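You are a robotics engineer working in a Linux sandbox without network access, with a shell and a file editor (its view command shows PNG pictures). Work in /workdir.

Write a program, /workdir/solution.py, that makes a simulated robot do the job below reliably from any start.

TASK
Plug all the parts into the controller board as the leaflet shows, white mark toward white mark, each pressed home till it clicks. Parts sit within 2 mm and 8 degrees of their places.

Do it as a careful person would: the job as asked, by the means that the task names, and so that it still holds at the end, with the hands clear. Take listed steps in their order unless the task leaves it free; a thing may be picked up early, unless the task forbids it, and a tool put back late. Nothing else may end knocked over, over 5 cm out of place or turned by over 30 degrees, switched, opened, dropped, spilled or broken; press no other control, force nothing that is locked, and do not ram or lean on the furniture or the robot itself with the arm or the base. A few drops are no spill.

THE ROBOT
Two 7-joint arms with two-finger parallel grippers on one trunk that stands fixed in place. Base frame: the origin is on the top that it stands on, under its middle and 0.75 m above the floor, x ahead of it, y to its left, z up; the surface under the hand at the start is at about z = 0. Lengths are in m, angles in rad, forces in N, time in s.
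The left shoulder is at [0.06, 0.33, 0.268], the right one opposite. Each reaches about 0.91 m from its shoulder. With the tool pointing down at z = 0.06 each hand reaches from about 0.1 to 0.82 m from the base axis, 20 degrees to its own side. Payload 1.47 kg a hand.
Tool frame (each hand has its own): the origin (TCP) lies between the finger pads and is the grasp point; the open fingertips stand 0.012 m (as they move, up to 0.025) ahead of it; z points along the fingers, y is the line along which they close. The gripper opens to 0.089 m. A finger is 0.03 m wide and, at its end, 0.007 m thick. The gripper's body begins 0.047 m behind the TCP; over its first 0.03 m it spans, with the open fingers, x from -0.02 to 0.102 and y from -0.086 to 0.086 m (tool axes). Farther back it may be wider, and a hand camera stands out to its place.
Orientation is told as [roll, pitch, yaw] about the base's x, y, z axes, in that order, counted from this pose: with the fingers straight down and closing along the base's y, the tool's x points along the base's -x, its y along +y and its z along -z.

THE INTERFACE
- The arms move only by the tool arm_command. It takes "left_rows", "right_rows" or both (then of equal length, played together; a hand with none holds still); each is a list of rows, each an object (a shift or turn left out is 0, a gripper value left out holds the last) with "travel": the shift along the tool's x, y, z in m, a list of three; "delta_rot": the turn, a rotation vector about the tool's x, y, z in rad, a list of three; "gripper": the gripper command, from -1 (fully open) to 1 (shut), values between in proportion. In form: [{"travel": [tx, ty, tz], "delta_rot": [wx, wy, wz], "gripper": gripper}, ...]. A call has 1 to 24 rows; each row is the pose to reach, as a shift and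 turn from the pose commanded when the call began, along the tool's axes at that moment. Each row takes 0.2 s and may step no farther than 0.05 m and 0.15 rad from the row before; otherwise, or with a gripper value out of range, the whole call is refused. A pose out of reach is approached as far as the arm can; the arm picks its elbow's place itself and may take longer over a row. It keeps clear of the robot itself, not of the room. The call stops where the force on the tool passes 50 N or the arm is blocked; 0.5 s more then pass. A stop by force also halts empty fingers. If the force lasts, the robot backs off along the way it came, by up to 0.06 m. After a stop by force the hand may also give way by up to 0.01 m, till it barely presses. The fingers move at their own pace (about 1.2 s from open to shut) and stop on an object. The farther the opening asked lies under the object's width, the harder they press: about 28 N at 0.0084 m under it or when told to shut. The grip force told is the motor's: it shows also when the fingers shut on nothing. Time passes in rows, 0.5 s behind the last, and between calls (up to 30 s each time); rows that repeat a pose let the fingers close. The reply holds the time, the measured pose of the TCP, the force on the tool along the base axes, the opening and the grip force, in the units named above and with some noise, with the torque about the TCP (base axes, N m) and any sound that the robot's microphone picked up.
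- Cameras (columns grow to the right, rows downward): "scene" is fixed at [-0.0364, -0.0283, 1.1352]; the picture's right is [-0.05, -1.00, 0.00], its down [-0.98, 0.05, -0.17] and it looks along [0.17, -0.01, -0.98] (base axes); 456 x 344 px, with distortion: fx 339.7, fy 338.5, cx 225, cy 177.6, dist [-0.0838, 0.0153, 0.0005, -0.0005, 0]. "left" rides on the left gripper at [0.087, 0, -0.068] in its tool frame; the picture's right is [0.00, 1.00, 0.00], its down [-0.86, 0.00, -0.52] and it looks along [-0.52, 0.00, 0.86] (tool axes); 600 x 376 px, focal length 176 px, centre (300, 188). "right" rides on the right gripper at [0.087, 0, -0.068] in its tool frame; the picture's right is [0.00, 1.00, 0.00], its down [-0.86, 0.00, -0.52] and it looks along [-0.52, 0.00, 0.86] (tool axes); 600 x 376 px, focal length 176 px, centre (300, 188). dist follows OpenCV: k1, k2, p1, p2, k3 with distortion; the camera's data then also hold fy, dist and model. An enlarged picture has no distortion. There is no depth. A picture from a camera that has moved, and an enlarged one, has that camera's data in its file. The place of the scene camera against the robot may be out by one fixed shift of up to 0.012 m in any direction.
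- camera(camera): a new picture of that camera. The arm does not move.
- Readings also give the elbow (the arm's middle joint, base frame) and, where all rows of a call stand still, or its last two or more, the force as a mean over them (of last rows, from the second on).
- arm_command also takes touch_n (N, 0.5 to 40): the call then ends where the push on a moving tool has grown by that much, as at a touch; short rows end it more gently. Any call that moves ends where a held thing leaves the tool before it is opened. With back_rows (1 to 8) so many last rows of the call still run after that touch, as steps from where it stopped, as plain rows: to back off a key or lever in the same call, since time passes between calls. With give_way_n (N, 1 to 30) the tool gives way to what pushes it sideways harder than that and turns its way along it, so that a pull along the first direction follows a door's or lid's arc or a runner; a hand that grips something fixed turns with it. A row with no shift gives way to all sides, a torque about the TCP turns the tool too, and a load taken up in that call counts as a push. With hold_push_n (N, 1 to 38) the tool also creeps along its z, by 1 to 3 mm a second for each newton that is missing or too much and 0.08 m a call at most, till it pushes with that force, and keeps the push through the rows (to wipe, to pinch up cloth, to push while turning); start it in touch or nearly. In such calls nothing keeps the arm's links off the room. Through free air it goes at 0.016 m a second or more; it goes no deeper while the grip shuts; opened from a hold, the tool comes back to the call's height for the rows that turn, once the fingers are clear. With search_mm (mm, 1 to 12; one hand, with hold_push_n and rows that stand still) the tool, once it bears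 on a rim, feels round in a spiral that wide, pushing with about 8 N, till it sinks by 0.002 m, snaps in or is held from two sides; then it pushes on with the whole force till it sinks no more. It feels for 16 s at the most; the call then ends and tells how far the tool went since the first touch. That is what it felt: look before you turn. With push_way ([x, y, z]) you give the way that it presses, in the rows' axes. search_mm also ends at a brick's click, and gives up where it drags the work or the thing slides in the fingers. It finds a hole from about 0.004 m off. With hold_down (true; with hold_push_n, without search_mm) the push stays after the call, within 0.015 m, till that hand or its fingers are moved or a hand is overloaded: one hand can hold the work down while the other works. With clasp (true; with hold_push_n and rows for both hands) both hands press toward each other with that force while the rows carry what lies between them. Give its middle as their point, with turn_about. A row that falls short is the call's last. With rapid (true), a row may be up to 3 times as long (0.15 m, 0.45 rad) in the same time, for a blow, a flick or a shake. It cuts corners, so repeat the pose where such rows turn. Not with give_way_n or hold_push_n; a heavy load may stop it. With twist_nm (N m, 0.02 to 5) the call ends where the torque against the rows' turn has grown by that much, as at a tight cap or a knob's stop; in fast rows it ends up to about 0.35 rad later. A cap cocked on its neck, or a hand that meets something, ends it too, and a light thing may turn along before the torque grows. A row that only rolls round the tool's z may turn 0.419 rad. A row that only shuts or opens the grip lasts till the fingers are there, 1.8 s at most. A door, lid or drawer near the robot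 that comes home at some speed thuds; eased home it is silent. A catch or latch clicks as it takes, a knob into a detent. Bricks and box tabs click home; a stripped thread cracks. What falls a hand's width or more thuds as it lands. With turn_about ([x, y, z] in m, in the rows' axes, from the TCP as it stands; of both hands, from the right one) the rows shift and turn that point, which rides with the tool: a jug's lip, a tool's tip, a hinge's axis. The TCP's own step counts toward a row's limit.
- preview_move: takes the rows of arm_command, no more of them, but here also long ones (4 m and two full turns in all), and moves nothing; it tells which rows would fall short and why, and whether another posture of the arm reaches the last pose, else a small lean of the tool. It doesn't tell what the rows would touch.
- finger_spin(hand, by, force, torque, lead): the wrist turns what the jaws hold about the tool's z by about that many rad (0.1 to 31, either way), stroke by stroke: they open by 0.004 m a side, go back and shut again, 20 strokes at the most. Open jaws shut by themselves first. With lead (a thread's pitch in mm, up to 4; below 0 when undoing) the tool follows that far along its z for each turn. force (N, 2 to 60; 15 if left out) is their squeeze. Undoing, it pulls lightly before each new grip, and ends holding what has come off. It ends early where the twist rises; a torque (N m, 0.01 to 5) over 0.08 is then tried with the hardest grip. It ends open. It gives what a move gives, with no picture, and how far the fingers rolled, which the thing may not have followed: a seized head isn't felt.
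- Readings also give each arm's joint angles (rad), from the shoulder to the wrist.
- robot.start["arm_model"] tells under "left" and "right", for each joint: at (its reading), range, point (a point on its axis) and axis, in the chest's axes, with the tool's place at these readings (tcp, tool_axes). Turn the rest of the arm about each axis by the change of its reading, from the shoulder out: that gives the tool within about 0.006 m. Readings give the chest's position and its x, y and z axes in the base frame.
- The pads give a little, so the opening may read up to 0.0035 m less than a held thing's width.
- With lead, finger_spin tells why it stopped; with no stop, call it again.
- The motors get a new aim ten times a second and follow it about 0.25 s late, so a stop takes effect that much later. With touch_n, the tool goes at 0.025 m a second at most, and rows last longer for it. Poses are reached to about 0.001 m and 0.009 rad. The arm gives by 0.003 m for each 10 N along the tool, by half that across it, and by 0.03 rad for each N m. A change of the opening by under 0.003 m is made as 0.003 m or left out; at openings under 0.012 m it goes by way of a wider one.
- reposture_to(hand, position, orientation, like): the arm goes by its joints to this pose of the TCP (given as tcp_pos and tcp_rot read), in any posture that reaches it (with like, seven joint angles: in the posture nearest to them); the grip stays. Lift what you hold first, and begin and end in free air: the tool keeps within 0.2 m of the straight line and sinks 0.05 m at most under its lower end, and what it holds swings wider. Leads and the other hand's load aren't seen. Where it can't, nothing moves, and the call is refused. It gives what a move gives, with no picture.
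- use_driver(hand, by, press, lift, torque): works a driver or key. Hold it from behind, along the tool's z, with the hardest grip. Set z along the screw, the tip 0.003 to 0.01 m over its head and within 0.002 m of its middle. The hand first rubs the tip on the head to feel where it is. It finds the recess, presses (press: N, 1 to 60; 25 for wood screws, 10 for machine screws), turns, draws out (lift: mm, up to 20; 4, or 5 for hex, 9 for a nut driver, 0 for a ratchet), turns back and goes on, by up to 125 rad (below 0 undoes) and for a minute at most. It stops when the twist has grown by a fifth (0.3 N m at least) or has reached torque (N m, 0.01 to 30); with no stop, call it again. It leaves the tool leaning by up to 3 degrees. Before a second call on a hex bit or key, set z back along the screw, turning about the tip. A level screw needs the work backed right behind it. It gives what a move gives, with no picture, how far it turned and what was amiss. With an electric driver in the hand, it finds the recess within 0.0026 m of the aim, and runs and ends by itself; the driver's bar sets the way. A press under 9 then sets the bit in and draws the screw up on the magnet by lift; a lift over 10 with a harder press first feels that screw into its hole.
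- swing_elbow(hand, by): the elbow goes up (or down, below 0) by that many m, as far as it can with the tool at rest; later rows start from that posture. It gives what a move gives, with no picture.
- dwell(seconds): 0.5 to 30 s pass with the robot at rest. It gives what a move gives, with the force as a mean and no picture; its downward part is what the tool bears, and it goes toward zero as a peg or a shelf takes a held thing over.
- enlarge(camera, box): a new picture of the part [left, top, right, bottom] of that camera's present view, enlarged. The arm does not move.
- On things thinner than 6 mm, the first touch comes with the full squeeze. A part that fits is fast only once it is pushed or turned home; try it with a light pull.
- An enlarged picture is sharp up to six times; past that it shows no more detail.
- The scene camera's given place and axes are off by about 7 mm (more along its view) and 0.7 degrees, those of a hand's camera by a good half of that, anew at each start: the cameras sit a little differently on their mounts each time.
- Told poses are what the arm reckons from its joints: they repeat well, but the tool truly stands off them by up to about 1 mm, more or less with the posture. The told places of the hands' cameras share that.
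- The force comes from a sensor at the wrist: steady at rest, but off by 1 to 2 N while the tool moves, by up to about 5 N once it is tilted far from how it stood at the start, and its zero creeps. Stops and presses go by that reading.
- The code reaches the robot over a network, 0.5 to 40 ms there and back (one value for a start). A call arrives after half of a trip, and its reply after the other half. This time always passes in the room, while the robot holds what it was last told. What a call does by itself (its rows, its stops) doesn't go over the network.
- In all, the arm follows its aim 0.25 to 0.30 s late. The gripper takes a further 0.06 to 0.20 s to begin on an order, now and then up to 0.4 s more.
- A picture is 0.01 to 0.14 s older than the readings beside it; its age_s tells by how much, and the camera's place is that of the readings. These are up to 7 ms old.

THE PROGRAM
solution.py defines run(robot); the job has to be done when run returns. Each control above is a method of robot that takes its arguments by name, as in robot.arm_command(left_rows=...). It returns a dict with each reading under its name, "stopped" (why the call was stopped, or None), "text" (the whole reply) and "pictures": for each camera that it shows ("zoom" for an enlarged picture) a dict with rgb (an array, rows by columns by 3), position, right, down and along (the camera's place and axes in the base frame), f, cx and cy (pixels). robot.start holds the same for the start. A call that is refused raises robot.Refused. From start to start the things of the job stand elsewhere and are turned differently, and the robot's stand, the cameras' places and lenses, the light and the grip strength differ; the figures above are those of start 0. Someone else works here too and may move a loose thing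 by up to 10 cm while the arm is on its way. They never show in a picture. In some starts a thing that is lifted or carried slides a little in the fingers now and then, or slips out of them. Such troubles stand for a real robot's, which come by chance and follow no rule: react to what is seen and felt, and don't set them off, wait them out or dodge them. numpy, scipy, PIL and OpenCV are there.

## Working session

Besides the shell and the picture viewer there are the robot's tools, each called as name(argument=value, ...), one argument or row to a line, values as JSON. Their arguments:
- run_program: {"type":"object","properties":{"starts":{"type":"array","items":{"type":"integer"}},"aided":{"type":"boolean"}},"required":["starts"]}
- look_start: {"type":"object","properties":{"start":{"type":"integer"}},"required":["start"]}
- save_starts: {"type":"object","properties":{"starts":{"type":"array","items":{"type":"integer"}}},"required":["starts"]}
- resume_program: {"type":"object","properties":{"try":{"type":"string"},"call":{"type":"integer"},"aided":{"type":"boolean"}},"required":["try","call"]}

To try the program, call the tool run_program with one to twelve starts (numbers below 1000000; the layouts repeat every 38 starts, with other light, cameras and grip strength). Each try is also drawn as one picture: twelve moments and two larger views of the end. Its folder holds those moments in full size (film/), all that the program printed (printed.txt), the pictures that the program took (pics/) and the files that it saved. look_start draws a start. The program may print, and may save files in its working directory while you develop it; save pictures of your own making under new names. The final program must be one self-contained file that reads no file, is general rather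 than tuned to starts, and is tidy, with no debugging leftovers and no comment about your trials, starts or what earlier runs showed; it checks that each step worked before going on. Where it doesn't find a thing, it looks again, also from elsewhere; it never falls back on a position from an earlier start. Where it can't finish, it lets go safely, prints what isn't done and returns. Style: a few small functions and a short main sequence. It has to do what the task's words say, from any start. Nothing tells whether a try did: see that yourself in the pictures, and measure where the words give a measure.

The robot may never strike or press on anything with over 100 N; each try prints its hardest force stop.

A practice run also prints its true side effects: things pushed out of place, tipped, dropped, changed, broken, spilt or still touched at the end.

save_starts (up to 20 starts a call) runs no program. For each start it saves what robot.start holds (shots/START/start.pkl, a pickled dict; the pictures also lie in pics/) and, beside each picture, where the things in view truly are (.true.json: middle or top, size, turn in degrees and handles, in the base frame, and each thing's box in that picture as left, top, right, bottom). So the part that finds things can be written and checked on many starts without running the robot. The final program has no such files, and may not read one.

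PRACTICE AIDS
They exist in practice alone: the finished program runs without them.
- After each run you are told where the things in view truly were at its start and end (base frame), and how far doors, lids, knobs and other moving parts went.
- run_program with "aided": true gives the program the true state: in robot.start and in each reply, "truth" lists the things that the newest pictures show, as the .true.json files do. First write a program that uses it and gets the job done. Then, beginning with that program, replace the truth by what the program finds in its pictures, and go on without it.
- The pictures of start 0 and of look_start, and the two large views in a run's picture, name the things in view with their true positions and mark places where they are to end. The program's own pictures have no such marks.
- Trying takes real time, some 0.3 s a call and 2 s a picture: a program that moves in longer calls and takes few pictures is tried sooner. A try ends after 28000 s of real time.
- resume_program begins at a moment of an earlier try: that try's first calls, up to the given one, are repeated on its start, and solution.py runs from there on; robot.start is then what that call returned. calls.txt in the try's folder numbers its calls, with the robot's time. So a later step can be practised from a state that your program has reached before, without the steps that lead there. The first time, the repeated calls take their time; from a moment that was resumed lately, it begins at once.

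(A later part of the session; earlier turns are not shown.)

View /tmp/a.png

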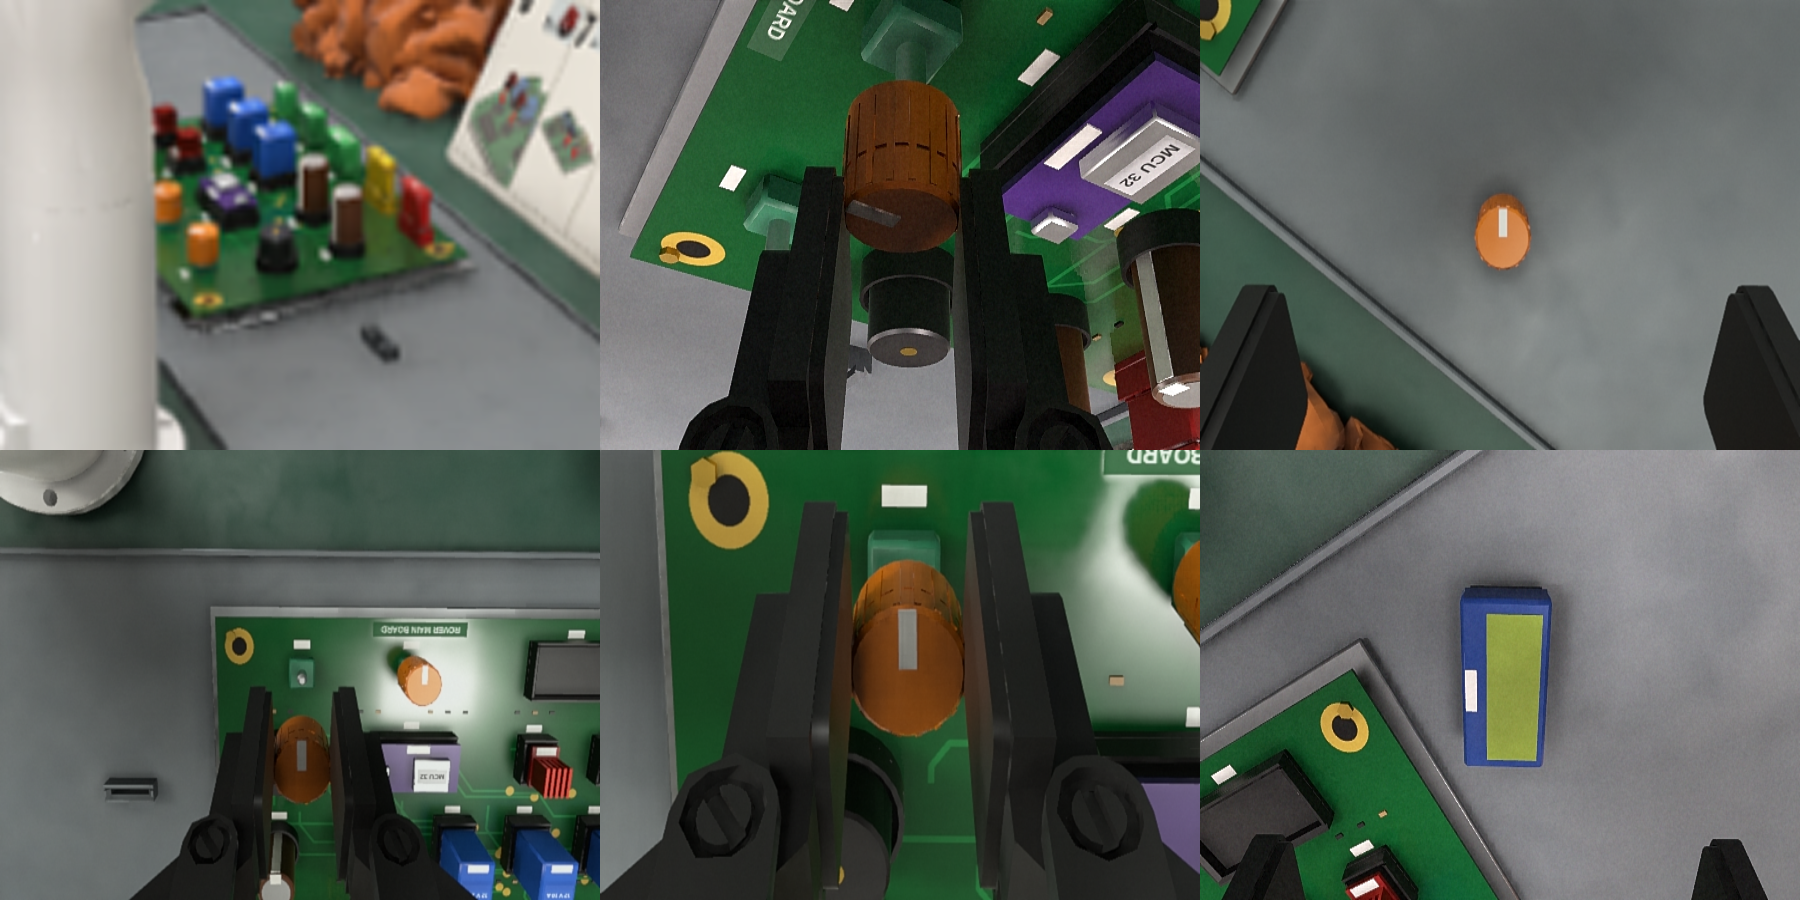

